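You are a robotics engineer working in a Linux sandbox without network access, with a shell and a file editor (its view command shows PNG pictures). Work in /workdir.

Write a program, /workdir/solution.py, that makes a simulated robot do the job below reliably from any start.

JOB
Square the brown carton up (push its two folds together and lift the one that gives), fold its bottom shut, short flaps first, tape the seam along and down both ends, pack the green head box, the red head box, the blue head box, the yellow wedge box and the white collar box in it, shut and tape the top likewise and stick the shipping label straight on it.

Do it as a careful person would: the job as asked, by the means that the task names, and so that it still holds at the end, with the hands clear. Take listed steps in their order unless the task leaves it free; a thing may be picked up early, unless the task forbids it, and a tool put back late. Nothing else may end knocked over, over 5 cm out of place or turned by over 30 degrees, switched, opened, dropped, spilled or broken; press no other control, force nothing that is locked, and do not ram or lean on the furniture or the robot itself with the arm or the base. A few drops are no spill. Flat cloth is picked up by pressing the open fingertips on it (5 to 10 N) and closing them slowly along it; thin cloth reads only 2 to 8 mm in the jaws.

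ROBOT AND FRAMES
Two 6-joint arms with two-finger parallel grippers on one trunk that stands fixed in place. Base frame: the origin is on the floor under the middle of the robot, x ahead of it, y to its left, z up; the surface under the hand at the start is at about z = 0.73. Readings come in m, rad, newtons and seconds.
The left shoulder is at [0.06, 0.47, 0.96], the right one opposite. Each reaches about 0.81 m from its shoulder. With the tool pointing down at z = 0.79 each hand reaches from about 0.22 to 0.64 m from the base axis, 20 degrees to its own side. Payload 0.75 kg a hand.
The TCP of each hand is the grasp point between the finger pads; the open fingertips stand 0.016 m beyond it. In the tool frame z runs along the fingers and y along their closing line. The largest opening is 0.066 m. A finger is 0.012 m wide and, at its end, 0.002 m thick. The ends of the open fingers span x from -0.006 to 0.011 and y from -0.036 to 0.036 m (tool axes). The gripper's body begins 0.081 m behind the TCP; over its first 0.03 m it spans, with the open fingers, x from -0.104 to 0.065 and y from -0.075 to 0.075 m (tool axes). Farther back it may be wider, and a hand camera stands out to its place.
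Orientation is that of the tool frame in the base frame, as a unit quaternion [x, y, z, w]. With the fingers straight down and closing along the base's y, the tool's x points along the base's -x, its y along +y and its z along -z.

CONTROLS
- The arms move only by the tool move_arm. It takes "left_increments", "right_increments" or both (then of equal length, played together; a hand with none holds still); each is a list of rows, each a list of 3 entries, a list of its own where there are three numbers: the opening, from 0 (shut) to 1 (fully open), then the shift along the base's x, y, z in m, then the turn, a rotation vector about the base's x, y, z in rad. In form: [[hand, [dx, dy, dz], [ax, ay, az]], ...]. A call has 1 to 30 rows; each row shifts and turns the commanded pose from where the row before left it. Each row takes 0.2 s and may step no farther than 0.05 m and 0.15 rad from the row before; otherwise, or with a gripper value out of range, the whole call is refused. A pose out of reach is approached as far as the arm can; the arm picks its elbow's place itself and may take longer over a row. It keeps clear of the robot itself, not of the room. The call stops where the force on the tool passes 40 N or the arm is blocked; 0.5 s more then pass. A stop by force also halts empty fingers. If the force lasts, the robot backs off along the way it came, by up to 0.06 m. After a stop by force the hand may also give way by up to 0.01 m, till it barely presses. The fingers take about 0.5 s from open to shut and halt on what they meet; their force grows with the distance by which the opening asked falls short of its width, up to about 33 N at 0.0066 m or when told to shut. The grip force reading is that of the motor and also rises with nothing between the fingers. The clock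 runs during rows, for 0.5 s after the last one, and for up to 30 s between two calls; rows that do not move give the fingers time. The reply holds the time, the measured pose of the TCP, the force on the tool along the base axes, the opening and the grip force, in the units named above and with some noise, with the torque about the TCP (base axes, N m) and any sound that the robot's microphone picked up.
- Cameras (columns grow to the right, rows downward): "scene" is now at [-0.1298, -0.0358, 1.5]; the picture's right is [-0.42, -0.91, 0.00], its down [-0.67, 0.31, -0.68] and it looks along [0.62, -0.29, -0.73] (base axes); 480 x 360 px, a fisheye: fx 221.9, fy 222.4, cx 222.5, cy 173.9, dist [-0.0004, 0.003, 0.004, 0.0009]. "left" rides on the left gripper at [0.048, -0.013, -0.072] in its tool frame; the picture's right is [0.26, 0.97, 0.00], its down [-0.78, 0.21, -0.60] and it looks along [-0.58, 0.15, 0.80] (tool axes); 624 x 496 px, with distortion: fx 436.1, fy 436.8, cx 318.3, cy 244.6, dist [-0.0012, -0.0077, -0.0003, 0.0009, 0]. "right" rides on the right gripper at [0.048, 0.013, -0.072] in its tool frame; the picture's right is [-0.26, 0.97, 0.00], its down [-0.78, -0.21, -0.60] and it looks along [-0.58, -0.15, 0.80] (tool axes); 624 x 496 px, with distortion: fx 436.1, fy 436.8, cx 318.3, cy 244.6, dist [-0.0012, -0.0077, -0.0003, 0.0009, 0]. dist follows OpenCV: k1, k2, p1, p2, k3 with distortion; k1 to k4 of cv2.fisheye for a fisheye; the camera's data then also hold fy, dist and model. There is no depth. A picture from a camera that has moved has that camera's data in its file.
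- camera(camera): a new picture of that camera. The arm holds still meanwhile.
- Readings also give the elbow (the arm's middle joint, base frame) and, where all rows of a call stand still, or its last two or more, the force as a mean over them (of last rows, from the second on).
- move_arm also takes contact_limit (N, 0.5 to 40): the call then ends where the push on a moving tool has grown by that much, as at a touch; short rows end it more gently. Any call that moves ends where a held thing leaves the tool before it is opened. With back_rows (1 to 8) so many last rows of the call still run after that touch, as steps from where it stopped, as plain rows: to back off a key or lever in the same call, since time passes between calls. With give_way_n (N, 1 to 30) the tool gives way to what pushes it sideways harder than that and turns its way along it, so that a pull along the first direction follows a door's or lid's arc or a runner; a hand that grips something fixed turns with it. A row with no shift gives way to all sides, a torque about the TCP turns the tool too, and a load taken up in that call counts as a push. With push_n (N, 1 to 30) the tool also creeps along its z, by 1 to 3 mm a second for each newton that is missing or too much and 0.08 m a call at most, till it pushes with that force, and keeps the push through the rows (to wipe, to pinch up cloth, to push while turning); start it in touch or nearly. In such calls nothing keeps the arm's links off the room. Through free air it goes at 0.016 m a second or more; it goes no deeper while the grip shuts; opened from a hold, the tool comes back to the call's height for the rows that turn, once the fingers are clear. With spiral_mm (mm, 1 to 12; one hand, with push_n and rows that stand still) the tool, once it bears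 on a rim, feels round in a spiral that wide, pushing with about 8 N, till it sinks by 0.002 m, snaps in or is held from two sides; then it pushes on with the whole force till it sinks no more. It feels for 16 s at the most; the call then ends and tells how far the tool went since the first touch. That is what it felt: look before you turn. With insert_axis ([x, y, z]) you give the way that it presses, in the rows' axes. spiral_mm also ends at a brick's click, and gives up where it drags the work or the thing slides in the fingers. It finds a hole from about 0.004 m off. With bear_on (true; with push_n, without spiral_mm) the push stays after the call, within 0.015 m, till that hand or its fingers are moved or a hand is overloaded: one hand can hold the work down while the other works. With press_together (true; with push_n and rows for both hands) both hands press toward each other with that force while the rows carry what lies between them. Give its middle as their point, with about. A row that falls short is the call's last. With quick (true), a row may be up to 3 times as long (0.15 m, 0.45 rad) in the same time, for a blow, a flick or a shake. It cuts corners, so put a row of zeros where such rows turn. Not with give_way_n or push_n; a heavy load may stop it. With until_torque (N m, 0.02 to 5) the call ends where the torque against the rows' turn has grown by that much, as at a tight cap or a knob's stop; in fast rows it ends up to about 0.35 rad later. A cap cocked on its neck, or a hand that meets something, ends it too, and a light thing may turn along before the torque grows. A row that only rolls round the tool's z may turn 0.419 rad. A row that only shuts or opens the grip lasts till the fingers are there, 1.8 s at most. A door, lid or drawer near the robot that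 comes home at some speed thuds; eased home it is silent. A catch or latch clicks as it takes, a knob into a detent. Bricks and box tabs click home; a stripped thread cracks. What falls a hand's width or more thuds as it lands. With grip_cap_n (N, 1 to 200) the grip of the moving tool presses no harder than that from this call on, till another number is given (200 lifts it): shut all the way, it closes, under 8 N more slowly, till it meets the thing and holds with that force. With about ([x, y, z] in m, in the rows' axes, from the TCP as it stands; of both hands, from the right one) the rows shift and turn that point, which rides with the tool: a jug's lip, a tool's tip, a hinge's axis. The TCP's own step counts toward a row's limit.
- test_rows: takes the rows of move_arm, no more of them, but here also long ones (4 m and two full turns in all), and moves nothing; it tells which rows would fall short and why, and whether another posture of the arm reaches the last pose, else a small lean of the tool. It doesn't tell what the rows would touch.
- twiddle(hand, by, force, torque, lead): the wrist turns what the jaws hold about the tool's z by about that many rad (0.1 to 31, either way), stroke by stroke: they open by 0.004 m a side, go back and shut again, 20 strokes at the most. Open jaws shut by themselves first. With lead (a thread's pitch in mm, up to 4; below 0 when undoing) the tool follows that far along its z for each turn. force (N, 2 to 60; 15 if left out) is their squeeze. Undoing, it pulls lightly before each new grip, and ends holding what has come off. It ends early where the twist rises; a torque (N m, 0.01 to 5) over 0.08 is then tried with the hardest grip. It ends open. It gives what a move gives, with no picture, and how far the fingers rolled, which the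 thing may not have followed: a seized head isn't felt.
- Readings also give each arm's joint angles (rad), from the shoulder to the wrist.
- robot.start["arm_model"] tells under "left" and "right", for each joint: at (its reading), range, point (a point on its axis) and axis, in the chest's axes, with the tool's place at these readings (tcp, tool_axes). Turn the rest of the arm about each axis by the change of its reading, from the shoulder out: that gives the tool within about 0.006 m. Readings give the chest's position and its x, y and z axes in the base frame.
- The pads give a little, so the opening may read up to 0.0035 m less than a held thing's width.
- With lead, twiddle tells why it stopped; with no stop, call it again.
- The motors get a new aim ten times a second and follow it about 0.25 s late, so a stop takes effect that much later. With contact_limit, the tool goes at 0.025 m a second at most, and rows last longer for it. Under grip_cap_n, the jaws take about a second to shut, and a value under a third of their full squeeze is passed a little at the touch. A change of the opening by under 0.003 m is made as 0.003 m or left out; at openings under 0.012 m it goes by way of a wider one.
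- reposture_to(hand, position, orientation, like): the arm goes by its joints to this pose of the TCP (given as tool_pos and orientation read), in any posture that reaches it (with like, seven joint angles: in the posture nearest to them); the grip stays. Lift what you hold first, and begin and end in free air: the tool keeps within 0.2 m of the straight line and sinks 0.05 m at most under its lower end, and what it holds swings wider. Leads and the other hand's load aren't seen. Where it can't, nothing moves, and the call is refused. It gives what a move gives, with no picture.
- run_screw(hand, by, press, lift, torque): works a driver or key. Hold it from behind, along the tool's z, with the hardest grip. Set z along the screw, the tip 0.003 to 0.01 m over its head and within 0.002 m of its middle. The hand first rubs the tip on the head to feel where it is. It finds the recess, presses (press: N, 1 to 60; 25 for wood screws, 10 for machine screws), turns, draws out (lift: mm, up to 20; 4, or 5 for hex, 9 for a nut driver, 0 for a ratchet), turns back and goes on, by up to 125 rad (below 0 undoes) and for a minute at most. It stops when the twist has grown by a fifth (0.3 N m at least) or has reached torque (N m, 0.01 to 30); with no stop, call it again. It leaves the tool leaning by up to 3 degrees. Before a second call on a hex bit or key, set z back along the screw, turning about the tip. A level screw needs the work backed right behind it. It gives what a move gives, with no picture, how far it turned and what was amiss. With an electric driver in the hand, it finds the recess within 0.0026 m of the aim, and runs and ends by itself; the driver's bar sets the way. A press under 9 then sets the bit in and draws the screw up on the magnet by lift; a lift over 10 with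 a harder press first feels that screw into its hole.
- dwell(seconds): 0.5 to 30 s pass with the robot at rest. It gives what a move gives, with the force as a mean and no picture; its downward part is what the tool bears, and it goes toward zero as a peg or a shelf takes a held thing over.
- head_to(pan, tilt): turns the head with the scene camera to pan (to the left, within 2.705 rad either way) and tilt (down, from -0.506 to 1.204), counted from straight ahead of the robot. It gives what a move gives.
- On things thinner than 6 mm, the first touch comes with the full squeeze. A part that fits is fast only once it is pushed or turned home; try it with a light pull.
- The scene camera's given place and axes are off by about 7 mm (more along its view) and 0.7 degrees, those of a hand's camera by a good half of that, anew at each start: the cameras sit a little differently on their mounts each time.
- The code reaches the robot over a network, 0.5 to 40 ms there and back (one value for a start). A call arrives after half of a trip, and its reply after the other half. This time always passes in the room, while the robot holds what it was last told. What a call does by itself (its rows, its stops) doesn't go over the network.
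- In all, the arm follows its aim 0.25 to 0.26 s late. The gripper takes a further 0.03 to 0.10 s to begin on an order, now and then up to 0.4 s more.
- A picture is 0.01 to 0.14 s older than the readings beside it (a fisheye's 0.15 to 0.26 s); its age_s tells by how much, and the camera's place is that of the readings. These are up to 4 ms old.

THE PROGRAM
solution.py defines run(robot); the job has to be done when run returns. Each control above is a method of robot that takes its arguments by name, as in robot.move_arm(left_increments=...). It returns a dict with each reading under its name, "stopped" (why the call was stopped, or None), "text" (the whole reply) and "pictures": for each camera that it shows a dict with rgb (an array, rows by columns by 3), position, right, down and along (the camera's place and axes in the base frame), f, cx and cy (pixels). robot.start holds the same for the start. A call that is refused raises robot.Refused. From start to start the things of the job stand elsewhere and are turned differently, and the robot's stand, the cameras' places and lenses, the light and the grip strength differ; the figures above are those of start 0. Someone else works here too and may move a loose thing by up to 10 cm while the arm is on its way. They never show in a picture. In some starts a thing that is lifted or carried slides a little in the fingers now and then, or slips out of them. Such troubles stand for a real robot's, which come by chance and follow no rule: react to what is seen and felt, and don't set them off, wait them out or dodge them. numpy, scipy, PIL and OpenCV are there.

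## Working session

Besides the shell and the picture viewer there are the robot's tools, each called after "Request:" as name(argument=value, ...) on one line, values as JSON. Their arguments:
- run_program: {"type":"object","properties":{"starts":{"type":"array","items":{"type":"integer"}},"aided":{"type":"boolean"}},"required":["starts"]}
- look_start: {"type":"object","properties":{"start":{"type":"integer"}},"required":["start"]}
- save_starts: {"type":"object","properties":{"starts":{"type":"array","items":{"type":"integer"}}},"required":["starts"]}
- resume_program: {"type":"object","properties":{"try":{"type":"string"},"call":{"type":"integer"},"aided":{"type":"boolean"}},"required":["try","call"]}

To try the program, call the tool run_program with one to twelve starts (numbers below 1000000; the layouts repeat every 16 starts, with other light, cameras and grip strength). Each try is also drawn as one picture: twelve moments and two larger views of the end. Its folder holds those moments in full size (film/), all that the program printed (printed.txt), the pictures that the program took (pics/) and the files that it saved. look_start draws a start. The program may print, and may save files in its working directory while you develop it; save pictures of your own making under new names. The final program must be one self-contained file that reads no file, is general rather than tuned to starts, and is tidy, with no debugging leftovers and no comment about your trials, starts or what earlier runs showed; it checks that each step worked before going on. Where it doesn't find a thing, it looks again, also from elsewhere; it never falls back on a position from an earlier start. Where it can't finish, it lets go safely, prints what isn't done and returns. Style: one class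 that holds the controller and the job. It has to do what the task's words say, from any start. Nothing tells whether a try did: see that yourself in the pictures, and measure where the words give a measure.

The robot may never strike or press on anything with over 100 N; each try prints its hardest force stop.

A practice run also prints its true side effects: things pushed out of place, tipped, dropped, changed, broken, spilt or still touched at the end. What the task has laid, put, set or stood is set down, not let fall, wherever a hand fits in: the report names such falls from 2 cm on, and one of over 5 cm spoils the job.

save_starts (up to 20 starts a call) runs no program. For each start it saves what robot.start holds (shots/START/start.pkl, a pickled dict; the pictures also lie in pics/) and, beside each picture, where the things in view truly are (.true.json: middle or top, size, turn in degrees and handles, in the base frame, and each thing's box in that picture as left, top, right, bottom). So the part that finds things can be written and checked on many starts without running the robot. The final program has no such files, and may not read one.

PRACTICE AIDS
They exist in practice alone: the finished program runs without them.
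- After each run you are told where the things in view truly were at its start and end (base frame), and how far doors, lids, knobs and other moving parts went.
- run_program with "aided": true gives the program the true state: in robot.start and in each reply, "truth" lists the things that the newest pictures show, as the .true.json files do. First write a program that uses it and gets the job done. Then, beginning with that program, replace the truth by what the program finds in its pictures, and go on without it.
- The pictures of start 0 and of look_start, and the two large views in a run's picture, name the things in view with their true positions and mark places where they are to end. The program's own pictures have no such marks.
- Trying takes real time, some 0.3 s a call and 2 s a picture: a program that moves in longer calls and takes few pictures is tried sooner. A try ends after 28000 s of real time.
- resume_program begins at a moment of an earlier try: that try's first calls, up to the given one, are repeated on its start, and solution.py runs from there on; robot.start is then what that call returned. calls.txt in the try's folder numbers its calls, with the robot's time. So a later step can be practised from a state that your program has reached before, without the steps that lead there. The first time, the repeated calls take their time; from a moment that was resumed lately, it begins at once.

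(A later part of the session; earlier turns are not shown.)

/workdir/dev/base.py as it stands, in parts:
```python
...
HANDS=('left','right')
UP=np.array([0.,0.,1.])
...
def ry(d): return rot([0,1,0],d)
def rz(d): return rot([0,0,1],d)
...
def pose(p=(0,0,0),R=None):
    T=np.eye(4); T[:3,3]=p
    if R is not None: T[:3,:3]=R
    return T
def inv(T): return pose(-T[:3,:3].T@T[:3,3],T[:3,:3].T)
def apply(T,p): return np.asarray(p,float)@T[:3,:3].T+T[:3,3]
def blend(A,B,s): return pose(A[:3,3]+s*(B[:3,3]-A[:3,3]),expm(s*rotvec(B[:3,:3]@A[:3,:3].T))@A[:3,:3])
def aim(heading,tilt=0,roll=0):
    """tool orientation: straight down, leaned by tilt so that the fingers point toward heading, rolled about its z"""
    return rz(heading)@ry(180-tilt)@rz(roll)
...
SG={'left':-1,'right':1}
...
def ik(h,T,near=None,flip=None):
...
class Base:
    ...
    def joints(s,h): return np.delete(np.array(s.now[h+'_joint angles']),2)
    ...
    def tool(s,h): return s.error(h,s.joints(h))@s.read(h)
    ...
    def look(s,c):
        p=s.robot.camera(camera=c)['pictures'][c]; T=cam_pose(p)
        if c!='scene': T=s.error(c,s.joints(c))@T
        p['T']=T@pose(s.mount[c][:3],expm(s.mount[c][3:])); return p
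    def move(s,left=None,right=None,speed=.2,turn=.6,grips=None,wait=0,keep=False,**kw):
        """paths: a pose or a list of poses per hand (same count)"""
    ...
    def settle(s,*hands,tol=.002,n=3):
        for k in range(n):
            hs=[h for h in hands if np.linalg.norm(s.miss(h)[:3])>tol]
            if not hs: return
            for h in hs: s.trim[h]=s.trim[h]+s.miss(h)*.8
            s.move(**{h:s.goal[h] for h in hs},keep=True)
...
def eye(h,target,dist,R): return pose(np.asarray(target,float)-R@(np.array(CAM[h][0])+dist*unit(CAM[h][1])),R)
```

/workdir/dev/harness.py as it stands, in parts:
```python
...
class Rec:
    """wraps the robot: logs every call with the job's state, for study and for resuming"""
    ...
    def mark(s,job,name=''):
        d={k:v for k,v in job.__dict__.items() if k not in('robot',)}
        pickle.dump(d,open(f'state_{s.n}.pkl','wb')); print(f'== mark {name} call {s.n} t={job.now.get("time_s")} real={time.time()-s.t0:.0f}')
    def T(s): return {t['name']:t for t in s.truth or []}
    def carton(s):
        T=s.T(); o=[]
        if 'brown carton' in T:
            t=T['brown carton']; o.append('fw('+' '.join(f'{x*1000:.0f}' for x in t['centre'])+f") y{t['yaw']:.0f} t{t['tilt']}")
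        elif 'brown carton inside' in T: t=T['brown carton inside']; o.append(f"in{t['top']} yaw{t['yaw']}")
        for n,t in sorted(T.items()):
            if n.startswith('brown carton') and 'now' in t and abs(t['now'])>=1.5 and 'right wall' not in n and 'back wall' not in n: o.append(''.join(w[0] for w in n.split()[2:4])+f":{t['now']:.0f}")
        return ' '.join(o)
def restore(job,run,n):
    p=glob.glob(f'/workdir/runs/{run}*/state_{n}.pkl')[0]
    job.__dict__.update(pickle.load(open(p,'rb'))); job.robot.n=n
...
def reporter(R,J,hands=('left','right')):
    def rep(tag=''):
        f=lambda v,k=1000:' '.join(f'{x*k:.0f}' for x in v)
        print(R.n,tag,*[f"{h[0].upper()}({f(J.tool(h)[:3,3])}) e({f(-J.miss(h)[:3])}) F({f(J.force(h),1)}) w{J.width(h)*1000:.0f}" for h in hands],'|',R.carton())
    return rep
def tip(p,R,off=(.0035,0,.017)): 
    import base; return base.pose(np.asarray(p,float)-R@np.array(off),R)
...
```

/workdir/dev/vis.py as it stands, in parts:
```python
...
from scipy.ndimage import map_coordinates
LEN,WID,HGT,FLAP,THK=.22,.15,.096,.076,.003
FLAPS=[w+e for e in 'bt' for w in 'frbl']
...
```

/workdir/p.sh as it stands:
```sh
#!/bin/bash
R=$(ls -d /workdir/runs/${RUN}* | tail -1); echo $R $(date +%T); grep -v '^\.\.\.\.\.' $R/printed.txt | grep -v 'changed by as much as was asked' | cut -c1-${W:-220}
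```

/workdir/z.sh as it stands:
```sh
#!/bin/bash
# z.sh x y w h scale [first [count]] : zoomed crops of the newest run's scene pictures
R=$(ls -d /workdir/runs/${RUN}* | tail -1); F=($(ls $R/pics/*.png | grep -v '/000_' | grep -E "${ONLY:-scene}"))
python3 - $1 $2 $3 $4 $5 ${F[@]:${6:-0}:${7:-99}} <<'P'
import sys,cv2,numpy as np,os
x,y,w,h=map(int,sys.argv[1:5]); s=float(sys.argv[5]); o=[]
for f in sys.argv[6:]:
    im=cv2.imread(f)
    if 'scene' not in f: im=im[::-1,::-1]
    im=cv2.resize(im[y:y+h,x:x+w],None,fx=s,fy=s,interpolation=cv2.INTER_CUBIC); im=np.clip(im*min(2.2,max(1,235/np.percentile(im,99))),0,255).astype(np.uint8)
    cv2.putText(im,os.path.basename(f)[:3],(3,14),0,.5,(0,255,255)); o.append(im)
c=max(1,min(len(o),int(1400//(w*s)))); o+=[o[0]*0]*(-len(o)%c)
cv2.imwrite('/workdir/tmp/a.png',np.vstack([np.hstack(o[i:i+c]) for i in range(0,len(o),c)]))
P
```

```bash
cd /workdir; W=300 ./p.sh
```

```text
/workdir/runs/017_start0 10:13:28
{'left': np.float64(0.7272973547760964), 'right': np.float64(0.7302124589731651)} [53.1132 48.5868 80.5006 27.6739 33.4034 32.3721] [ -7.2193  26.4134 131.3219  50.3057  35.1796 -45.7793]
== mark  call 10 t=12.2 real=19
11 2.0 L(365 -19 742) e(21 22 2) F(-8 28 15) w0 R(360 -405 748) e(13 -35 -0) F(1 -24 -1) w0 | fw(360 -137 732) y-91 t0 lw:2
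12 5 L(365 -19 742) e(21 22 2) F(-8 27 16) w0 R(362 -405 754) e(15 -35 -2) F(2 -23 -3) w0 | fw(361 -137 732) y-91 t0 lw:4
13 9 L(366 -19 742) e(21 22 2) F(-8 28 15) w0 R(363 -404 766) e(16 -35 -0) F(2 -24 -2) w0 | fw(361 -137 732) y-91 t0 lw:9
14 14 L(366 -19 743) e(20 20 2) F(-6 22 15) w0 R(361 -401 779) e(14 -33 0) F(0 -22 -1) w0 | fw(361 -137 732) y-91 t0 lw:14
15 22 L(366 -19 743) e(19 18 2) F(-2 17 11) w0 R(361 -396 799) e(12 -29 1) F(-0 -19 2) w0 | fw(361 -138 732) y-91 t0 lw:22
16 32 L(366 -19 742) e(17 15 2) F(-1 14 13) w0 R(361 -386 821) e(10 -25 1) F(-1 -18 5) w0 | fw(361 -138 732) y-91 t0 lw:31
17 45 L(366 -19 742) e(15 13 2) F(-0 11 11) w0 R(362 -366 849) e(10 -21 3) F(-4 -16 9) w0 | fw(361 -139 732) y-91 t0 lw:45
== mark  call 17 t=21.7 real=42
18  L(368 -14 739) e(16 11 2) F(-0 10 4) w0 R(363 -362 852) e(9 -18 2) F(-3 -12 8) w0 | fw(362 -138 732) y-91 t0 lw:47
19 60 L(368 -14 739) e(13 8 2) F(-1 6 4) w0 R(359 -329 869) e(4 -8 0) F(-0 -5 0) w0 | fw(362 -139 732) y-92 t0 lw:62
20 75 L(368 -14 739) e(13 8 2) F(-0 4 3) w0 R(358 -290 882) e(3 -5 -0) F(-1 -3 -2) w0 | fw(362 -139 733) y-92 t0 lw:79
21 90 L(367 -15 739) e(13 8 2) F(0 4 3) w0 R(358 -253 887) e(3 -6 1) F(-4 -4 1) w0 | fw(362 -140 737) y-92 t2 lw:92
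22 100 L(369 -13 739) e(15 9 3) F(-0 11 2) w0 R(365 -242 880) e(10 -22 -3) F(-5 -14 0) w0 | fw(366 -139 734) y-90 t1 lw:98
== mark  call 23 t=28.7 real=60
24 free L(366 -16 739) e(11 7 2) F(0 3 3) w0 R(355 -301 880) e(0 -0 -3) F(4 1 -1) w0 | fw(359 -141 736) y-92 t2 lw:73
25  L(366 -16 739) e(11 7 2) F(0 3 3) w0 R(355 -301 880) e(0 -0 -3) F(4 1 -1) w0 | fw(359 -142 736) y-92 t2 lw:74
26  L(366 -16 739) e(11 7 2) F(0 3 3) w0 R(355 -301 880) e(0 -0 -3) F(4 1 -1) w0 | fw(358 -143 736) y-92 t2 lw:74
== mark  call 27 t=31.2 real=115
```

```bash
cd /workdir; cat >> dev/harness.py <<'E'
def true_carton(R):
    """carton frame (x to the left wall, y to the back, z to the top), shear and flap angles from whatever parts the truth lists"""
    import base,vis; T=R.T(); names={'f':'front','r':'right','b':'back','l':'left'}
    sh=None
    for n,k in (('left',0),('right',0),('back',1)):
        t=T.get(f'brown carton {n} wall')
        if t: sh=180-t['now'] if k else t['now']
    fl={}
    for w in 'frbl':
        for e,en in (('b','bottom'),('t','top')):
            t=T.get(f'brown carton {names[w]} {en} flap')
            if t: fl[w+e]=t['now']
    A,B=[],[]
    for n,S,h in vis.carton(sh or 90,fl):
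        key='brown carton' if n=='f' else f'brown carton {names[n[0]]} '+('wall' if len(n)==1 else ('bottom flap' if n[1]=='b' else 'top flap'))
        if key in T: A.append(S[:3,3]); B.append(T[key]['centre'])
    A=np.array(A); B=np.array(B); U,_,V=np.linalg.svd((B-B.mean(0)).T@(A-A.mean(0))); Rm=U@np.diag([1,1,np.linalg.det(U@V)])@V
    return base.pose(B.mean(0)-Rm@A.mean(0),Rm),sh,fl
def cstate(R):
    try: C,sh,fl=true_carton(R)
    except Exception as e: return 'carton?'
    f=lambda v,k:' '.join(f'{x*k:.0f}' for x in v)
    return f"C({f(C[:3,3],1000)}) x({f(C[:3,0],100)}) z({f(C[:3,2],100)}) sh{sh} "+' '.join(f'{k}{v:.0f}' for k,v in fl.items() if abs(v)>1.5)
Rec.carton=cstate
E
sed -i 's/LEN,WID,HGT,FLAP,THK=.22,.15,.096,.076,.003/LEN,WID,HGT,FLAP,THK=.22,.15,.096,.076,.0035/' dev/vis.py
cat > dev/x.py <<'E'
from base import *
from harness import *
def run(robot):
    R=Rec(robot); J=Base(R); restore(J,'017',27); rep=reporter(R,J); Y=np.array([0,1.,0])
    J.move(left=sh(J.goal['left'],Y*.04+UP*.005),right=sh(J.goal['right'],-Y*.05),speed=.06); J.look('scene'); rep('free')
    C,s0,_=true_carton(R); x=C[0,3]; yf=C[1,3]+np.cos(np.radians(s0))*.075
    d=lambda a:np.array([0,-np.cos(np.radians(a)),np.sin(np.radians(a))]); n=lambda a:np.array([0,np.sin(np.radians(a)),np.cos(np.radians(a))])
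    A=np.array([x,yf+.11,.7335]); B=A-Y*.22; RL=aim(-90,65,0); RR=aim(90,65,0); o=(0,0,.017)
    L=lambda a,p:tip(A+d(a)*.05+n(a)*.0035-Y*p,RL,o); Q=lambda a,p:tip(B+d(a)*.132-n(a)*.0035+Y*p,RR,o)
    J.move(left=[sh(J.goal['left'],UP*.08),sh(L(s0,-.04),UP*.04),L(s0,-.015)],right=[sh(J.goal['right'],-Y*.01),Q(s0,-.03),Q(s0,-.015)],grips={'left':1,'right':1}); J.settle('left','right'); rep('ready')
    print(np.degrees(J.joints('left')),np.degrees(J.joints('right'))); R.mark(J)
    for a in (80,90,100,110,120):
        J.move(left=L(a,.006),right=Q(a,.01),speed=.05,keep=True); rep(a)
    J.look('scene')
    J.move(left=L(95,-.02),right=Q(90,-.04),speed=.05,keep=True); J.look('scene'); rep('free'); R.mark(J)
    C,s0,_=true_carton(R); c=C[:3,3]
    def both(p,ang,z=0):
        M=pose(c+UP*z,ry(ang)); return dict(left=M@tip(Y*(.1135-p),RL,(.0035,0,.017)),right=M@tip(-Y*(.1135-p*1.5),RR,(.0035,0,.017)))
    for ang in (0,45,90):
        P=both(0,ang,.05*(ang>0)); print(ang,[np.degrees(ik(h,P[h],J.joints(h))).round(0) for h in HANDS])
E
```

```text
(no output)
```

Request:
resume_program(try="runs/017_start0", call=27, aided=true)

```text
start 0: the program ran to its end; ended at 76 s after 14 calls; force stops 0; side effects: order carton right is still touched; order carton left is still touched; picture: runs/018_start0/film.png
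truly, at the start (base frame, m): brown carton middle [0.355, -0.14, 0.732], turned -90.0 degrees; green head box middle [0.464, 0.138, 0.745], turned -101.0 degrees; brown carton inside top [0.313, -0.14, 0.808], turned -90.0 degrees; red head box middle [0.269, 0.167, 0.746], turned -108.0 degrees; blue head box middle [0.437, 0.229, 0.747], turned -171.0 degrees; yellow wedge box middle [0.625, 0.069, 0.745], turned 177.0 degrees; white collar box middle [0.55, 0.196, 0.744], turned 10.0 degrees; shipping label middle [0.585, -0.045, 0.805], turned -90.0 degrees; brown carton left wall middle [0.355, -0.105, 0.738], turned to 2.0 degrees (shut 90.0, open 0.0); brown carton left bottom flap middle [0.273, -0.105, 0.738], turned to 0.0 degrees (shut 90.0, open 0.0); brown carton front bottom flap middle [0.269, -0.14, 0.732], turned to 0.0 degrees (shut 90.0, open 0.0); brown carton left top flap middle [0.437, -0.105, 0.738], turned to 0.0 degrees (shut 90.0, open 0.0); brown carton back bottom flap middle [0.269, -0.29, 0.741], turned to 0.0 degrees (shut 90.0, open 0.0); brown carton back wall middle [0.355, -0.29, 0.741], turned to 178.0 degrees (shut 90.0, open 0.0); brown carton front top flap middle [0.441, -0.14, 0.732], turned to 0.0 degrees (shut 90.0, open 0.0); brown carton back top flap middle [0.441, -0.29, 0.741], turned to 0.0 degrees (shut 90.0, open 0.0)
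truly, at the end (base frame, m): brown carton middle [0.354, -0.081, 0.74], turned -89.0 degrees; green head box middle [0.464, 0.138, 0.745], turned -101.0 degrees; brown carton inside top [0.312, -0.076, 0.816], turned -89.0 degrees; red head box middle [0.269, 0.167, 0.746], turned -108.0 degrees; blue head box middle [0.437, 0.229, 0.747], turned -171.0 degrees; yellow wedge box middle [0.625, 0.069, 0.745], turned 177.0 degrees; white collar box middle [0.55, 0.196, 0.744], turned 10.0 degrees; shipping label middle [0.585, -0.045, 0.805], turned -90.0 degrees; brown carton left wall middle [0.354, -0.015, 0.794], turned to 48.4 degrees (shut 90.0, open 0.0); brown carton right wall middle [0.356, -0.237, 0.808], turned to 48.4 degrees (shut 90.0, open 0.0); brown carton left bottom flap middle [0.271, -0.016, 0.794], turned to 0.0 degrees (shut 90.0, open 0.0); brown carton left top flap middle [0.436, -0.014, 0.794], turned to 0.0 degrees (shut 90.0, open 0.0); brown carton right top flap middle [0.438, -0.236, 0.808], turned to -0.0 degrees (shut 90.0, open 0.0); brown carton right bottom flap middle [0.274, -0.238, 0.808], turned to -0.0 degrees (shut 90.0, open 0.0); brown carton back wall middle [0.355, -0.172, 0.862], turned to 131.6 degrees (shut 90.0, open 0.0); brown carton front bottom flap middle [0.268, -0.082, 0.74], turned to 0.8 degrees (shut 90.0, open 0.0)
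truly, parts that move: brown carton left wall turns from 90 (shut) to 0 (open) degrees: 2 at the start, 2 to 98 on the way, 48.4 at the end; brown carton left bottom flap turns from 90 (shut) to 0 (open) degrees: 0 at the start, 0 to 0 on the way, 0 at the end; brown carton front bottom flap turns from 90 (shut) to 0 (open) degrees: 0 at the start, 0 to 0.9 on the way, 0.8 at the end; brown carton left top flap turns from 90 (shut) to 0 (open) degrees: 0 at the start, 0 to 0 on the way, 0 at the end; brown carton back bottom flap turns from 90 (shut) to 0 (open) degrees: 0 at the start, 0 to 0 on the way, 0 at the end; brown carton back wall turns from 90 (shut) to 0 (open) degrees: 178 at the start, 82 to 178 on the way, 131.6 at the end; brown carton front top flap turns from 90 (shut) to 0 (open) degrees: 0 at the start, 0 to 0.1 on the way, 0 at the end; brown carton back top flap turns from 90 (shut) to 0 (open) degrees: 0 at the start, 0 to 0 on the way, 0 at the end
F(2 -1 -3) w66 | C(352 -142 846) x(0 92 -39) z(100 -0 0) sh44.5 
36 100 L(349 -0 778) e(-7 0 -11) F(3 -3 -3) w66 R(354 -231 867) e(-1 -3 -5) F(-2 -2 -0) w66 | C(353 -128 857) x(-1 88 -47) z(100 1 -0) sh44.5 
37 110 L(350 8 775) e(-6 0 -11) F(3 -3 -3) w66 R(356 -210 863) e(0 -4 -3) F(-2 -2 1) w66 | C(353 -112 867) x(-0 84 -55) z(100 0 0) sh44.400000000000006 
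38 120 L(353 17 773) e(-3 2 -9) F(2 1 -1) w66 R(359 -192 854) e(3 -7 -3) F(-4 -5 4) w66 | C(355 -109 862) x(0 84 -54) z(100 -0 0) sh35.599999999999994 
41 free L(349 21 779) e(-7 0 -11) F(1 -2 -3) w66 R(358 -300 868) e(3 1 -5) F(2 -0 -4) w66 | C(355 -126 801) x(-1 100 -7) z(100 1 -0) sh48.400000000000006 
== mark  call 41 t=76.3 real=38
0 [array([  44.,   42.,  104.,  114.,   45., -146.]), array([   7.,   32.,  131.,   89.,   64., -161.])]
45 [array([ 39.,  44.,  91.,  92.,  64., -85.]), array([   6.,   33.,  117.,   70.,   81., -103.])]
90 [array([ 36.,  57.,  81.,  99.,  82., -49.]), array([  5.,  47., 107.,  72.,  99., -65.])]
............................................................................................................................................................................................................................................................................................................................................................................................................................................................................................................................................................................................................................................................................................................................................................................................................................................................................................................................................................................................................................................................................................................................................................................................................................................................................................................................................................................................................................................................................................................................................................
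```

```bash
cd /workdir; W=300 ./p.sh; ./z.sh 100 130 220 150 2 1
```

```text
/workdir/runs/018_start0 10:18:50
29 free L(349 12 739) e(-6 -5 -2) F(3 -4 -2) w0 R(356 -349 882) e(1 1 -2) F(4 0 -1) w0 | C(355 -191 781) x(0 100 0) z(100 -0 0) sh39.19999999999999 
33 ready L(355 -28 773) e(-1 0 -2) F(1 -1 -0) w66 R(355 -377 822) e(-0 0 0) F(-2 -1 2) w66 | C(356 -191 781) x(0 100 0) z(100 -0 0) sh39.19999999999999 
[  47.2117   49.79     96.4861  117.6855   44.175  -147.1929] [ -17.0741   31.1116  128.6863   67.609    72.5938 -155.7872]
== mark  call 33 t=65.8 real=14
34 80 L(351 -17 777) e(-5 1 -13) F(2 -3 -3) w66 R(358 -276 865) e(3 -2 -5) F(3 -1 -3) w66 | C(352 -155 835) x(1 95 -32) z(100 -1 0) sh44.400000000000006 
35 90 L(350 -9 778) e(-6 0 -13) F(3 -2 -4) w66 R(356 -253 865) e(0 -2 -7) F(2 -1 -3) w66 | C(352 -142 846) x(0 92 -39) z(100 -0 0) sh44.5 
36 100 L(349 -0 778) e(-7 0 -11) F(3 -3 -3) w66 R(354 -231 867) e(-1 -3 -5) F(-2 -2 -0) w66 | C(353 -128 857) x(-1 88 -47) z(100 1 -0) sh44.5 
37 110 L(350 8 775) e(-6 0 -11) F(3 -3 -3) w66 R(356 -210 863) e(0 -4 -3) F(-2 -2 1) w66 | C(353 -112 867) x(-0 84 -55) z(100 0 0) sh44.400000000000006 
38 120 L(353 17 773) e(-3 2 -9) F(2 1 -1) w66 R(359 -192 854) e(3 -7 -3) F(-4 -5 4) w66 | C(355 -109 862) x(0 84 -54) z(100 -0 0) sh35.599999999999994 
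41 free L(349 21 779) e(-7 0 -11) F(1 -2 -3) w66 R(358 -300 868) e(3 1 -5) F(2 -0 -4) w66 | C(355 -126 801) x(-1 100 -7) z(100 1 -0) sh48.400000000000006 
== mark  call 41 t=76.3 real=38
0 [array([  44.,   42.,  104.,  114.,   45., -146.]), array([   7.,   32.,  131.,   89.,   64., -161.])]
45 [array([ 39.,  44.,  91.,  92.,  64., -85.]), array([   6.,   33.,  117.,   70.,   81., -103.])]
90 [array([ 36.,  57.,  81.,  99.,  82., -49.]), array([  5.,  47., 107.,  72.,  99., -65.])]
```

View /workdir/tmp/a.png

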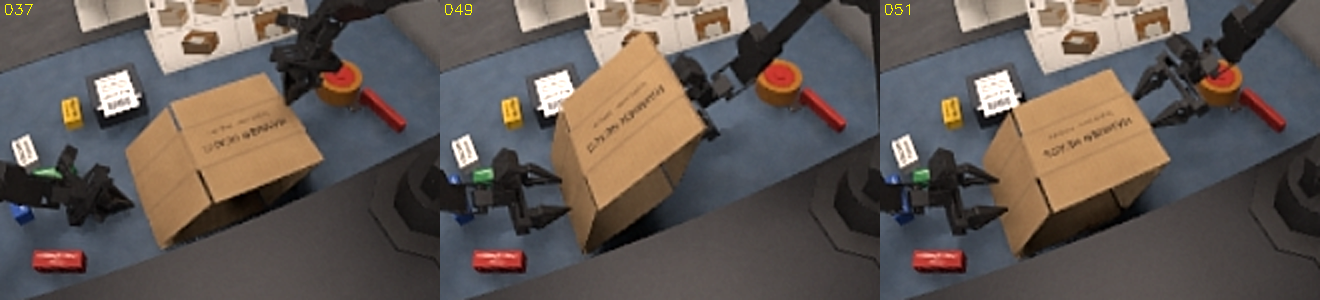

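```bash
cd /workdir; cat > dev/x.py <<'E'
from base import *
from harness import *
def run(robot):
    R=Rec(robot); J=Base(R); restore(J,'017',27); rep=reporter(R,J); Y=np.array([0,1.,0])
    L0=J.tool('left')
    J.move(left=sh(L0,Y*.005),right=sh(J.goal['right'],-Y*.06),speed=.06); J.look('scene'); rep('free')
    C,s0,_=true_carton(R); x=C[0,3]; yf=C[1,3]+np.cos(np.radians(s0))*.075
    d=lambda a:np.array([0,-np.cos(np.radians(a)),np.sin(np.radians(a))])
    A=np.array([x,yf+.11,.7335]); B=A-Y*.22
    Q=lambda a,p,dz,t=18:tip(B+d(a)*.15+UP*(.0035+dz)+Y*(.066+p),aim(90,t,90),(.0035,-.033,.017))
    print(apply(Q(s0,0,0),[0,-.033,.017]),apply(Q(s0,0,0),[0,.033,.017]))
    J.move(right=[sh(J.goal['right'],UP*.03),Q(s0,-.02,.05),Q(s0,-.015,.006)],grips={'right':1}); J.settle('right'); rep('ready'); R.mark(J)
    J.move(left=sh(L0,-Y*.004-UP*.002),right=Q(s0,.012,.006),speed=.05,keep=True); rep()
    for a in (55,70,85,95):
        J.move(right=Q(a,.012,.003),speed=.05,keep=True); rep(a)
    J.move(right=Q(95,.006,-.004),speed=.03,keep=True); rep('pin')
    J.move(left=[sh(L0,Y*.05+UP*.01),sh(L0,Y*.2+UP*.15)]); rep('left gone'); J.look('scene'); R.mark(J)
    J.move(right=Q(100,.004,-.004,3),speed=.05,turn=.3,keep=True); rep()
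    for top in (125,140,155):
        J.move(right=[Q(a,.002,-.004,3) for a in range(105,top+1,5)] if top==125 else [Q(a,0,-.004,3) for a in range(int(s1)+2,top+1,2)],speed=.05,keep=True); J.look('scene'); rep(top); R.mark(J)
        J.move(right=[Q(a,0,-.002,3) for a in range(top,95,-5)]+[Q(95,0,.03,3)],speed=.05,keep=True); J.look('scene'); rep('free'); R.mark(J)
        C,s1,_=true_carton(R); B=np.array([C[0,3],C[1,3]+np.cos(np.radians(s1))*.075-.11,.7335])
        if s1<85: break
        J.move(right=[Q(s1,0,.02,3),Q(s1,0,-.004,3)],speed=.05,keep=True)
E
```

```text
(no output)
```

Request:
resume_program(try="runs/017_start0", call=27, aided=true)

```text
start 0: the program ran to its end; ended at 77 s after 17 calls; force stops 0; side effects: none; picture: runs/019_start0/film.png
truly, at the start (base frame, m): brown carton middle [0.355, -0.14, 0.732], turned -90.0 degrees; green head box middle [0.464, 0.138, 0.745], turned -101.0 degrees; brown carton inside top [0.313, -0.14, 0.808], turned -90.0 degrees; red head box middle [0.269, 0.167, 0.746], turned -108.0 degrees; blue head box middle [0.437, 0.229, 0.747], turned -171.0 degrees; yellow wedge box middle [0.625, 0.069, 0.745], turned 177.0 degrees; white collar box middle [0.55, 0.196, 0.744], turned 10.0 degrees; shipping label middle [0.585, -0.045, 0.805], turned -90.0 degrees; brown carton left wall middle [0.355, -0.105, 0.738], turned to 2.0 degrees (shut 90.0, open 0.0); brown carton left bottom flap middle [0.273, -0.105, 0.738], turned to 0.0 degrees (shut 90.0, open 0.0); brown carton front bottom flap middle [0.269, -0.14, 0.732], turned to 0.0 degrees (shut 90.0, open 0.0); brown carton left top flap middle [0.437, -0.105, 0.738], turned to 0.0 degrees (shut 90.0, open 0.0); brown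 carton back bottom flap middle [0.269, -0.29, 0.741], turned to 0.0 degrees (shut 90.0, open 0.0); brown carton back wall middle [0.355, -0.29, 0.741], turned to 178.0 degrees (shut 90.0, open 0.0); brown carton front top flap middle [0.441, -0.14, 0.732], turned to 0.0 degrees (shut 90.0, open 0.0); brown carton back top flap middle [0.441, -0.29, 0.741], turned to 0.0 degrees (shut 90.0, open 0.0)
truly, at the end (base frame, m): brown carton middle [0.358, -0.143, 0.732], turned -91.0 degrees; green head box middle [0.464, 0.138, 0.745], turned -101.0 degrees; brown carton inside top [0.316, -0.142, 0.808], turned -91.0 degrees; red head box middle [0.269, 0.167, 0.746], turned -108.0 degrees; blue head box middle [0.437, 0.229, 0.747], turned -171.0 degrees; yellow wedge box middle [0.625, 0.069, 0.745], turned 177.0 degrees; white collar box middle [0.55, 0.196, 0.744], turned 10.0 degrees; shipping label middle [0.585, -0.045, 0.805], turned -90.0 degrees; brown carton left wall middle [0.359, -0.09, 0.783], turned to 39.2 degrees (shut 90.0, open 0.0); brown carton back wall middle [0.356, -0.259, 0.83], turned to 140.8 degrees (shut 90.0, open 0.0); brown carton left bottom flap middle [0.277, -0.088, 0.783], turned to 0.0 degrees (shut 90.0, open 0.0); brown carton left top flap middle [0.442, -0.092, 0.783], turned to 0.0 degrees (shut 90.0, open 0.0); brown carton back bottom flap middle [0.27, -0.257, 0.83], turned to 0.0 degrees (shut 90.0, open 0.0); brown carton back top flap middle [0.442, -0.261, 0.83], turned to 0.0 degrees (shut 90.0, open 0.0); brown carton front bottom flap middle [0.272, -0.141, 0.732], turned to 0.8 degrees (shut 90.0, open 0.0); brown carton front top flap middle [0.444, -0.145, 0.732], turned to 0.0 degrees (shut 90.0, open 0.0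)
truly, parts that move: brown carton left wall turns from 90 (shut) to 0 (open) degrees: 2 at the start, 2 to 73.5 on the way, 39.2 at the end; brown carton left bottom flap turns from 90 (shut) to 0 (open) degrees: 0 at the start, 0 to 0 on the way, 0 at the end; brown carton front bottom flap turns from 90 (shut) to 0 (open) degrees: 0 at the start, 0 to 0.8 on the way, 0.8 at the end; brown carton left top flap turns from 90 (shut) to 0 (open) degrees: 0 at the start, 0 to 0 on the way, 0 at the end; brown carton back bottom flap turns from 90 (shut) to 0 (open) degrees: 0 at the start, 0 to 0 on the way, 0 at the end; brown carton back wall turns from 90 (shut) to 0 (open) degrees: 178 at the start, 106.5 to 178 on the way, 140.8 at the end; brown carton front top flap turns from 90 (shut) to 0 (open) degrees: 0 at the start, 0 to 0 on the way, 0 at the end; brown carton back top flap turns from 90 (shut) to 0 (open) degrees: 0 at the start, 0 to 0 on the way, 0 at the end
 95 L(367 -19 740) e(1 1 3) F(-2 2 2) w0 R(358 -141 909) e(-3 -5 -6) F(-2 -2 0) w66 | C(357 -201 781) x(2 100 0) z(100 -2 -0) sh39.19999999999999 
37 pin L(367 -19 740) e(1 1 3) F(-2 2 1) w0 R(359 -140 908) e(-2 2 -1) F(1 1 1) w66 | C(357 -201 781) x(2 100 0) z(100 -2 -0) sh39.19999999999999 
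38 left gone L(368 178 892) e(2 -5 3) F(4 -2 -1) w0 R(359 -140 907) e(-2 2 -2) F(0 1 2) w66 | C(357 -201 781) x(2 100 0) z(100 -2 -0) sh39.19999999999999 
== mark  call 39 t=70.8 real=26
40  L(367 179 891) e(2 -5 2) F(4 -2 -3) w0 R(358 -128 893) e(-2 -4 -6) F(-3 -3 -2) w66 | C(357 -201 781) x(2 100 0) z(100 -2 -0) sh39.19999999999999 
42 125 L(367 179 891) e(1 -5 2) F(2 -1 -2) w0 R(358 -71 868) e(-2 -5 -7) F(-4 -4 0) w66 | C(357 -201 781) x(2 100 0) z(100 -2 -0) sh39.19999999999999 
== mark  call 42 t=74.3 real=32
44 free L(367 179 892) e(1 -4 3) F(3 -2 -1) w0 R(356 -142 920) e(-4 -0 -15) F(1 1 -2) w66 | C(357 -201 781) x(2 100 0) z(100 -2 -0) sh39.19999999999999 
== mark  call 44 t=77.1 real=37
............................................................................................................................................................................................................................................................................................................................................................................................................................................................................................................................................................................................................................................................................................................................................................................................................................................................................................................................................................................................................................................................................................................................................................................................................................................................................................................................................................................................................................................................................................................................................................
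```

```bash
cd /workdir; W=300 ./p.sh; ./z.sh 100 130 220 150 1.5 1
```

```text
/workdir/runs/019_start0 10:22:03
29 free L(362 -17 739) e(-4 -6 0) F(3 -5 0) w0 R(355 -359 881) e(0 1 -2) F(4 0 -1) w0 | C(357 -201 781) x(2 100 0) z(100 -2 -0) sh39.19999999999999 
[ 0.3605 -0.303   0.8318] [ 0.3605 -0.2402  0.8522]
31 ready L(362 -17 739) e(-4 -6 0) F(2 -4 -1) w0 R(362 -292 864) e(1 0 0) F(1 0 2) w66 | C(357 -201 781) x(2 100 0) z(100 -2 -0) sh39.19999999999999 
== mark  call 31 t=61.7 real=9
32  L(366 -18 740) e(1 2 3) F(-3 2 2) w0 R(355 -267 861) e(-5 -3 -3) F(-3 -2 1) w66 | C(357 -201 781) x(2 100 0) z(100 -2 -0) sh39.19999999999999 
33 55 L(367 -18 740) e(1 2 3) F(-2 2 0) w0 R(356 -239 880) e(-5 -4 -9) F(-2 -1 -2) w66 | C(357 -201 781) x(2 100 0) z(100 -2 -0) sh39.19999999999999 
34 70 L(367 -18 740) e(1 2 3) F(-3 3 2) w0 R(356 -203 903) e(-4 -3 -5) F(-4 -1 0) w66 | C(357 -201 781) x(2 100 0) z(100 -2 -0) sh39.19999999999999 
35 85 L(367 -19 740) e(1 1 3) F(-2 3 3) w0 R(356 -167 910) e(-4 -5 -6) F(-3 -3 0) w66 | C(357 -201 781) x(2 100 0) z(100 -2 -0) sh39.19999999999999 
36 95 L(367 -19 740) e(1 1 3) F(-2 2 2) w0 R(358 -141 909) e(-3 -5 -6) F(-2 -2 0) w66 | C(357 -201 781) x(2 100 0) z(100 -2 -0) sh39.19999999999999 
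37 pin L(367 -19 740) e(1 1 3) F(-2 2 1) w0 R(359 -140 908) e(-2 2 -1) F(1 1 1) w66 | C(357 -201 781) x(2 100 0) z(100 -2 -0) sh39.19999999999999 
38 left gone L(368 178 892) e(2 -5 3) F(4 -2 -1) w0 R(359 -140 907) e(-2 2 -2) F(0 1 2) w66 | C(357 -201 781) x(2 100 0) z(100 -2 -0) sh39.19999999999999 
== mark  call 39 t=70.8 real=26
40  L(367 179 891) e(2 -5 2) F(4 -2 -3) w0 R(358 -128 893) e(-2 -4 -6) F(-3 -3 -2) w66 | C(357 -201 781) x(2 100 0) z(100 -2 -0) sh39.19999999999999 
42 125 L(367 179 891) e(1 -5 2) F(2 -1 -2) w0 R(358 -71 868) e(-2 -5 -7) F(-4 -4 0) w66 | C(357 -201 781) x(2 100 0) z(100 -2 -0) sh39.19999999999999 
== mark  call 42 t=74.3 real=32
44 free L(367 179 892) e(1 -4 3) F(3 -2 -1) w0 R(356 -142 920) e(-4 -0 -15) F(1 1 -2) w66 | C(357 -201 781) x(2 100 0) z(100 -2 -0) sh39.19999999999999 
== mark  call 44 t=77.1 real=37
```

View /workdir/tmp/a.png

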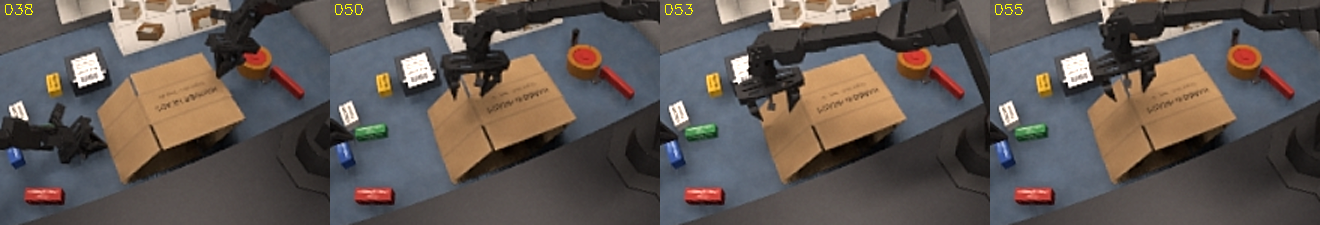

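```bash
cd /workdir; sed -i 's/aim(90,t,90),(.0035,-.033,.017))/aim(90,t,90),(.0035,.033,.017))/' dev/x.py
```

```text
(no output)
```

Request:
resume_program(try="runs/017_start0", call=27, aided=true)

```text
start 0: the program ran to its end; ended at 77 s after 17 calls; force stops 0; side effects: none; picture: runs/020_start0/film.png
truly, at the start (base frame, m): brown carton middle [0.355, -0.14, 0.732], turned -90.0 degrees; green head box middle [0.464, 0.138, 0.745], turned -101.0 degrees; brown carton inside top [0.313, -0.14, 0.808], turned -90.0 degrees; red head box middle [0.269, 0.167, 0.746], turned -108.0 degrees; blue head box middle [0.437, 0.229, 0.747], turned -171.0 degrees; yellow wedge box middle [0.625, 0.069, 0.745], turned 177.0 degrees; white collar box middle [0.55, 0.196, 0.744], turned 10.0 degrees; shipping label middle [0.585, -0.045, 0.805], turned -90.0 degrees; brown carton left wall middle [0.355, -0.105, 0.738], turned to 2.0 degrees (shut 90.0, open 0.0); brown carton left bottom flap middle [0.273, -0.105, 0.738], turned to 0.0 degrees (shut 90.0, open 0.0); brown carton front bottom flap middle [0.269, -0.14, 0.732], turned to 0.0 degrees (shut 90.0, open 0.0); brown carton left top flap middle [0.437, -0.105, 0.738], turned to 0.0 degrees (shut 90.0, open 0.0); brown carton back bottom flap middle [0.269, -0.29, 0.741], turned to 0.0 degrees (shut 90.0, open 0.0); brown carton back wall middle [0.355, -0.29, 0.741], turned to 178.0 degrees (shut 90.0, open 0.0); brown carton front top flap middle [0.441, -0.14, 0.732], turned to 0.0 degrees (shut 90.0, open 0.0); brown carton back top flap middle [0.441, -0.29, 0.741], turned to 0.0 degrees (shut 90.0, open 0.0)
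truly, at the end (base frame, m): brown carton middle [0.354, -0.146, 0.732], turned -90.0 degrees; green head box middle [0.464, 0.138, 0.745], turned -101.0 degrees; red head box middle [0.269, 0.167, 0.746], turned -108.0 degrees; blue head box middle [0.437, 0.229, 0.747], turned -171.0 degrees; yellow wedge box middle [0.625, 0.069, 0.745], turned 177.0 degrees; white collar box middle [0.55, 0.196, 0.744], turned 10.0 degrees; shipping label middle [0.585, -0.045, 0.805], turned -90.0 degrees; brown carton back wall middle [0.353, -0.191, 0.879], turned to 107.6 degrees (shut 90.0, open 0.0); brown carton back top flap middle [0.44, -0.191, 0.879], turned to 0.0 degrees (shut 90.0, open 0.0); brown carton back bottom flap middle [0.267, -0.19, 0.879], turned to 0.0 degrees (shut 90.0, open 0.0); brown carton right bottom flap middle [0.27, -0.28, 0.804], turned to -0.0 degrees (shut 90.0, open 0.0); brown carton left wall middle [0.354, -0.056, 0.806], turned to 72.4 degrees (shut 90.0, open 0.0); brown carton left top flap middle [0.436, -0.057, 0.806], turned to 0.0 degrees (shut 90.0, open 0.0); brown carton left bottom flap middle [0.272, -0.056, 0.806], turned to 0.0 degrees (shut 90.0, open 0.0); brown carton front bottom flap middle [0.267, -0.145, 0.732], turned to 0.8 degrees (shut 90.0, open 0.0); label feeder middle [0.611, -0.045, 0.767], turned -90.0 degrees
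truly, parts that move: brown carton left wall turns from 90 (shut) to 0 (open) degrees: 2 at the start, 2 to 130.4 on the way, 72.4 at the end; brown carton left bottom flap turns from 90 (shut) to 0 (open) degrees: 0 at the start, 0 to 0 on the way, 0 at the end; brown carton front bottom flap turns from 90 (shut) to 0 (open) degrees: 0 at the start, 0 to 0.8 on the way, 0.8 at the end; brown carton left top flap turns from 90 (shut) to 0 (open) degrees: 0 at the start, 0 to 0 on the way, 0 at the end; brown carton back bottom flap turns from 90 (shut) to 0 (open) degrees: 0 at the start, 0 to 0 on the way, 0 at the end; brown carton back wall turns from 90 (shut) to 0 (open) degrees: 178 at the start, 49.6 to 178 on the way, 107.6 at the end; brown carton front top flap turns from 90 (shut) to 0 (open) degrees: 0 at the start, 0 to 0.1 on the way, 0.1 at the end; brown carton back top flap turns from 90 (shut) to 0 (open) degrees: 0 at the start, 0 to 0 on the way, 0 at the end
93) e(2 -5 -2) F(-2 -5 6) w66 | C(362 -139 809) x(2 100 1) z(100 -2 0) sh88.3 
36 95 L(374 -12 739) e(9 8 2) F(-2 8 3) w0 R(362 -207 892) e(2 -9 -3) F(-4 -8 7) w66 | C(362 -127 809) x(2 100 1) z(100 -2 0) sh98.6 
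37 pin L(374 -12 739) e(9 8 2) F(-3 10 3) w0 R(363 -206 892) e(3 -2 3) F(-2 -5 15) w66 | C(362 -127 809) x(2 100 1) z(100 -2 -0) sh99.0 
38 left gone L(368 178 891) e(3 -6 2) F(3 -2 -2) w0 R(363 -203 890) e(3 1 2) F(2 0 8) w66 | C(362 -125 807) x(2 100 -0) z(100 -2 0) sh100.1 
== mark  call 39 t=70.4 real=33
40  L(367 179 891) e(1 -5 2) F(4 -1 -3) w0 R(363 -191 897) e(3 -0 1) F(1 -1 8) w66 | C(362 -120 806) x(2 100 -0) z(100 -2 0) sh104.1 
42 125 L(367 179 891) e(1 -5 2) F(2 -2 -3) w0 R(359 -135 867) e(-2 -2 -4) F(-2 -2 3) w66 | C(356 -95 791) x(1 100 -0) z(100 -1 0) sh130.4 
== mark  call 42 t=73.9 real=42
44 free L(367 179 891) e(1 -5 2) F(3 -1 -2) w0 R(355 -207 916) e(-6 0 -16) F(0 1 -1) w66 | C(353 -168 805) x(1 100 -0) z(100 -1 0) sh72.4 
== mark  call 44 t=76.6 real=49
............................................................................................................................................................................................................................................................................................................................................................................................................................................................................................................................................................................................................................................................................................................................................................................................................................................................................................................................................................................................................................................................................................................................................................................................................................................................................................................................................................................................................................................................................................................................................................
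```

```bash
cd /workdir; W=300 ./p.sh; ./z.sh 100 130 220 150 1.5 1
```

```text
/workdir/runs/020_start0 10:23:40
29 free L(362 -17 739) e(-4 -6 0) F(3 -5 0) w0 R(356 -359 881) e(1 1 -2) F(4 0 -1) w0 | C(357 -201 781) x(2 100 0) z(100 -2 0) sh39.19999999999999 
[ 0.3603 -0.3659  0.8114] [ 0.3603 -0.3031  0.8318]
31 ready L(362 -16 739) e(-4 -5 -0) F(2 -5 -0) w0 R(362 -355 843) e(1 -0 -0) F(0 -0 2) w66 | C(357 -201 781) x(2 100 0) z(100 -2 0) sh39.19999999999999 
== mark  call 31 t=61.3 real=9
32  L(368 -16 739) e(2 4 2) F(-3 7 3) w0 R(357 -335 841) e(-3 -7 -3) F(-3 -6 4) w66 | C(357 -197 783) x(2 100 0) z(100 -2 0) sh40.599999999999994 
33 55 L(373 -13 739) e(7 8 2) F(-3 9 4) w0 R(360 -310 861) e(-1 -12 -8) F(-3 -11 8) w66 | C(359 -182 793) x(2 100 -0) z(100 -2 -0) sh52.0 
34 70 L(374 -12 739) e(9 8 2) F(-4 10 6) w0 R(362 -271 884) e(2 -8 -3) F(-1 -5 7) w66 | C(362 -162 804) x(2 100 0) z(100 -2 0) sh70.0 
35 85 L(374 -12 739) e(9 8 2) F(-4 9 6) w0 R(362 -230 893) e(2 -5 -2) F(-2 -5 6) w66 | C(362 -139 809) x(2 100 1) z(100 -2 0) sh88.3 
36 95 L(374 -12 739) e(9 8 2) F(-2 8 3) w0 R(362 -207 892) e(2 -9 -3) F(-4 -8 7) w66 | C(362 -127 809) x(2 100 1) z(100 -2 0) sh98.6 
37 pin L(374 -12 739) e(9 8 2) F(-3 10 3) w0 R(363 -206 892) e(3 -2 3) F(-2 -5 15) w66 | C(362 -127 809) x(2 100 1) z(100 -2 -0) sh99.0 
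38 left gone L(368 178 891) e(3 -6 2) F(3 -2 -2) w0 R(363 -203 890) e(3 1 2) F(2 0 8) w66 | C(362 -125 807) x(2 100 -0) z(100 -2 0) sh100.1 
== mark  call 39 t=70.4 real=33
40  L(367 179 891) e(1 -5 2) F(4 -1 -3) w0 R(363 -191 897) e(3 -0 1) F(1 -1 8) w66 | C(362 -120 806) x(2 100 -0) z(100 -2 0) sh104.1 
42 125 L(367 179 891) e(1 -5 2) F(2 -2 -3) w0 R(359 -135 867) e(-2 -2 -4) F(-2 -2 3) w66 | C(356 -95 791) x(1 100 -0) z(100 -1 0) sh130.4 
== mark  call 42 t=73.9 real=42
44 free L(367 179 891) e(1 -5 2) F(3 -1 -2) w0 R(355 -207 916) e(-6 0 -16) F(0 1 -1) w66 | C(353 -168 805) x(1 100 -0) z(100 -1 0) sh72.4 
== mark  call 44 t=76.6 real=49
```

View /workdir/tmp/a.png

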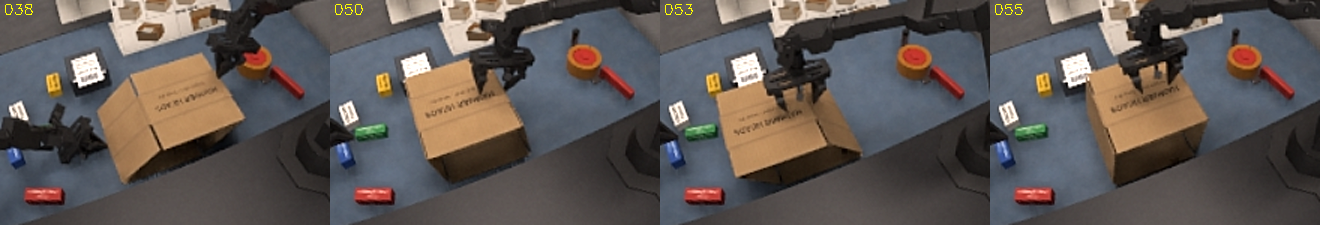

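```bash
cd /workdir; cat > dev/job.py <<'E'
from base import *
from harness import *
import vis
X,Y=np.eye(3)[:2]
TIP=(.0035,0,.017)
def lowest(C,slabs):
    return min(apply(C@S,np.array([[a,b,c] for a in(-1,1) for b in(-1,1) for c in(-1,1)])*h)[:,2].min() for _,S,h in slabs)
class Job(Base):
    def see(s):
        s.look('scene'); s.C,s.shear,s.flaps=true_carton(s.robot); return s.C
    def rim(s):
        """frame on the upper rim of the standing carton: x along the seam toward the left, z up"""
        C=s.C; x=C[:3,0]*np.sign(C[1,0]); return pose(C[:3,3]+UP*.048,rz(np.degrees(np.arctan2(x[1],x[0]))))
    def tumble(s,to,slabs,start=-45,turn=90,opening=1.):
        C=s.C; a=C[:3,0]*np.sign(C[1,0]); F=pose(C[:3,3],rz(np.degrees(np.arctan2(a[1],a[0]))-90)); held=inv(F)@C
        def hands(F,ang,p):
            return {h:F@pose(R=ry(start+ang))@tip(-SG[h]*Y*(.1135-p*(1 if h=='left' else 1.5)),aim(90*SG[h],65,0),(0,0,.017)) for h in HANDS}
        far=hands(F,0,-.04)
        s.move(**{h:[sh(s.goal[h],UP*.02),sh(far[h],UP*.15),far[h]] for h in HANDS},grips={h:opening for h in HANDS})
        s.move(**hands(F,0,-.008),speed=.1); s.settle(*HANDS); s.rep('beside')
        s.move(**hands(F,0,.008),speed=.04,keep=True,wait=1); s.rep('squeezed')
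        path=[]
        for u in np.linspace(0,1,10):
            G=blend(F,pose([to[0],to[1],F[2,3]],rz(to[2])),u); G[2,3]+=.73+(.012 if 0<u<1 else .002)-lowest(G@pose(R=ry(turn*u))@held,slabs); path.append(hands(G,turn*u,.008))
        s.move(**{h:[p[h] for p in path[:5]] for h in HANDS},speed=.08,turn=.4,keep=True); s.rep('half')
        s.move(**{h:[p[h] for p in path[5:]] for h in HANDS},speed=.08,turn=.4,keep=True,wait=1); s.rep('down')
        s.move(**hands(G,turn,-.03),speed=.05,keep=True); s.rep('off')
E
cat > dev/x.py <<'E'
from job import *
def run(robot):
    R=Rec(robot); J=Job(R); restore(J,'020',42); rep=Job.rep=staticmethod(reporter(R,J)); J.see()
    d=lambda a:np.array([0,-np.cos(np.radians(a)),np.sin(np.radians(a))])
    T0=J.goal['right']; s0=J.shear; Q=lambda a:sh(T0,.15*(d(a)-d(s0)))
    J.move(right=[Q(a) for a in (135,140,146)],speed=.05,keep=True,wait=1); rep('max')
    J.move(right=[sh(Q(a),UP*.002) for a in range(140,88,-5)]+[sh(Q(90),UP*.04)],speed=.06,keep=True); J.see(); rep('free'); R.mark(J)
    J.tumble((.34,-.04,0),vis.carton()); J.see(); rep(); R.mark(J)
    W=J.rim()
    def at(h,a,r,tilt):
        g=-SG[h]; f=np.radians(a); p=np.array([g*(.11-r*np.sin(f)+.005*np.cos(f)),0,-.004+r*np.cos(f)+.005*np.sin(f)])
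        return W@tip(p,aim(180 if g>0 else 0,tilt,-90 if g>0 else 90))
    J.move(**{h:[sh(J.goal[h],UP*.05),sh(at(h,0,.05,35),W[:3,0]*.03*-SG[h])] for h in HANDS},grips={h:0 for h in HANDS}); J.settle(*HANDS); rep(); print([np.degrees(J.joints(h)).round() for h in HANDS]); R.mark(J)
    for top in (60,90,120):
        J.move(**{h:[at(h,a,.045,max(5,35-a*.3)) for a in range(0 if top==60 else top-70,top+1,10)] for h in HANDS},speed=.06,keep=True,wait=1); J.look('scene'); rep(top)
        J.move(**{h:[at(h,a,.045,max(5,35-a*.3)) for a in range(top,top-81,-10)] for h in HANDS},speed=.08,keep=True,wait=2); J.look('scene'); rep('free'); R.mark(J)
E
```

```text
(no output)
```

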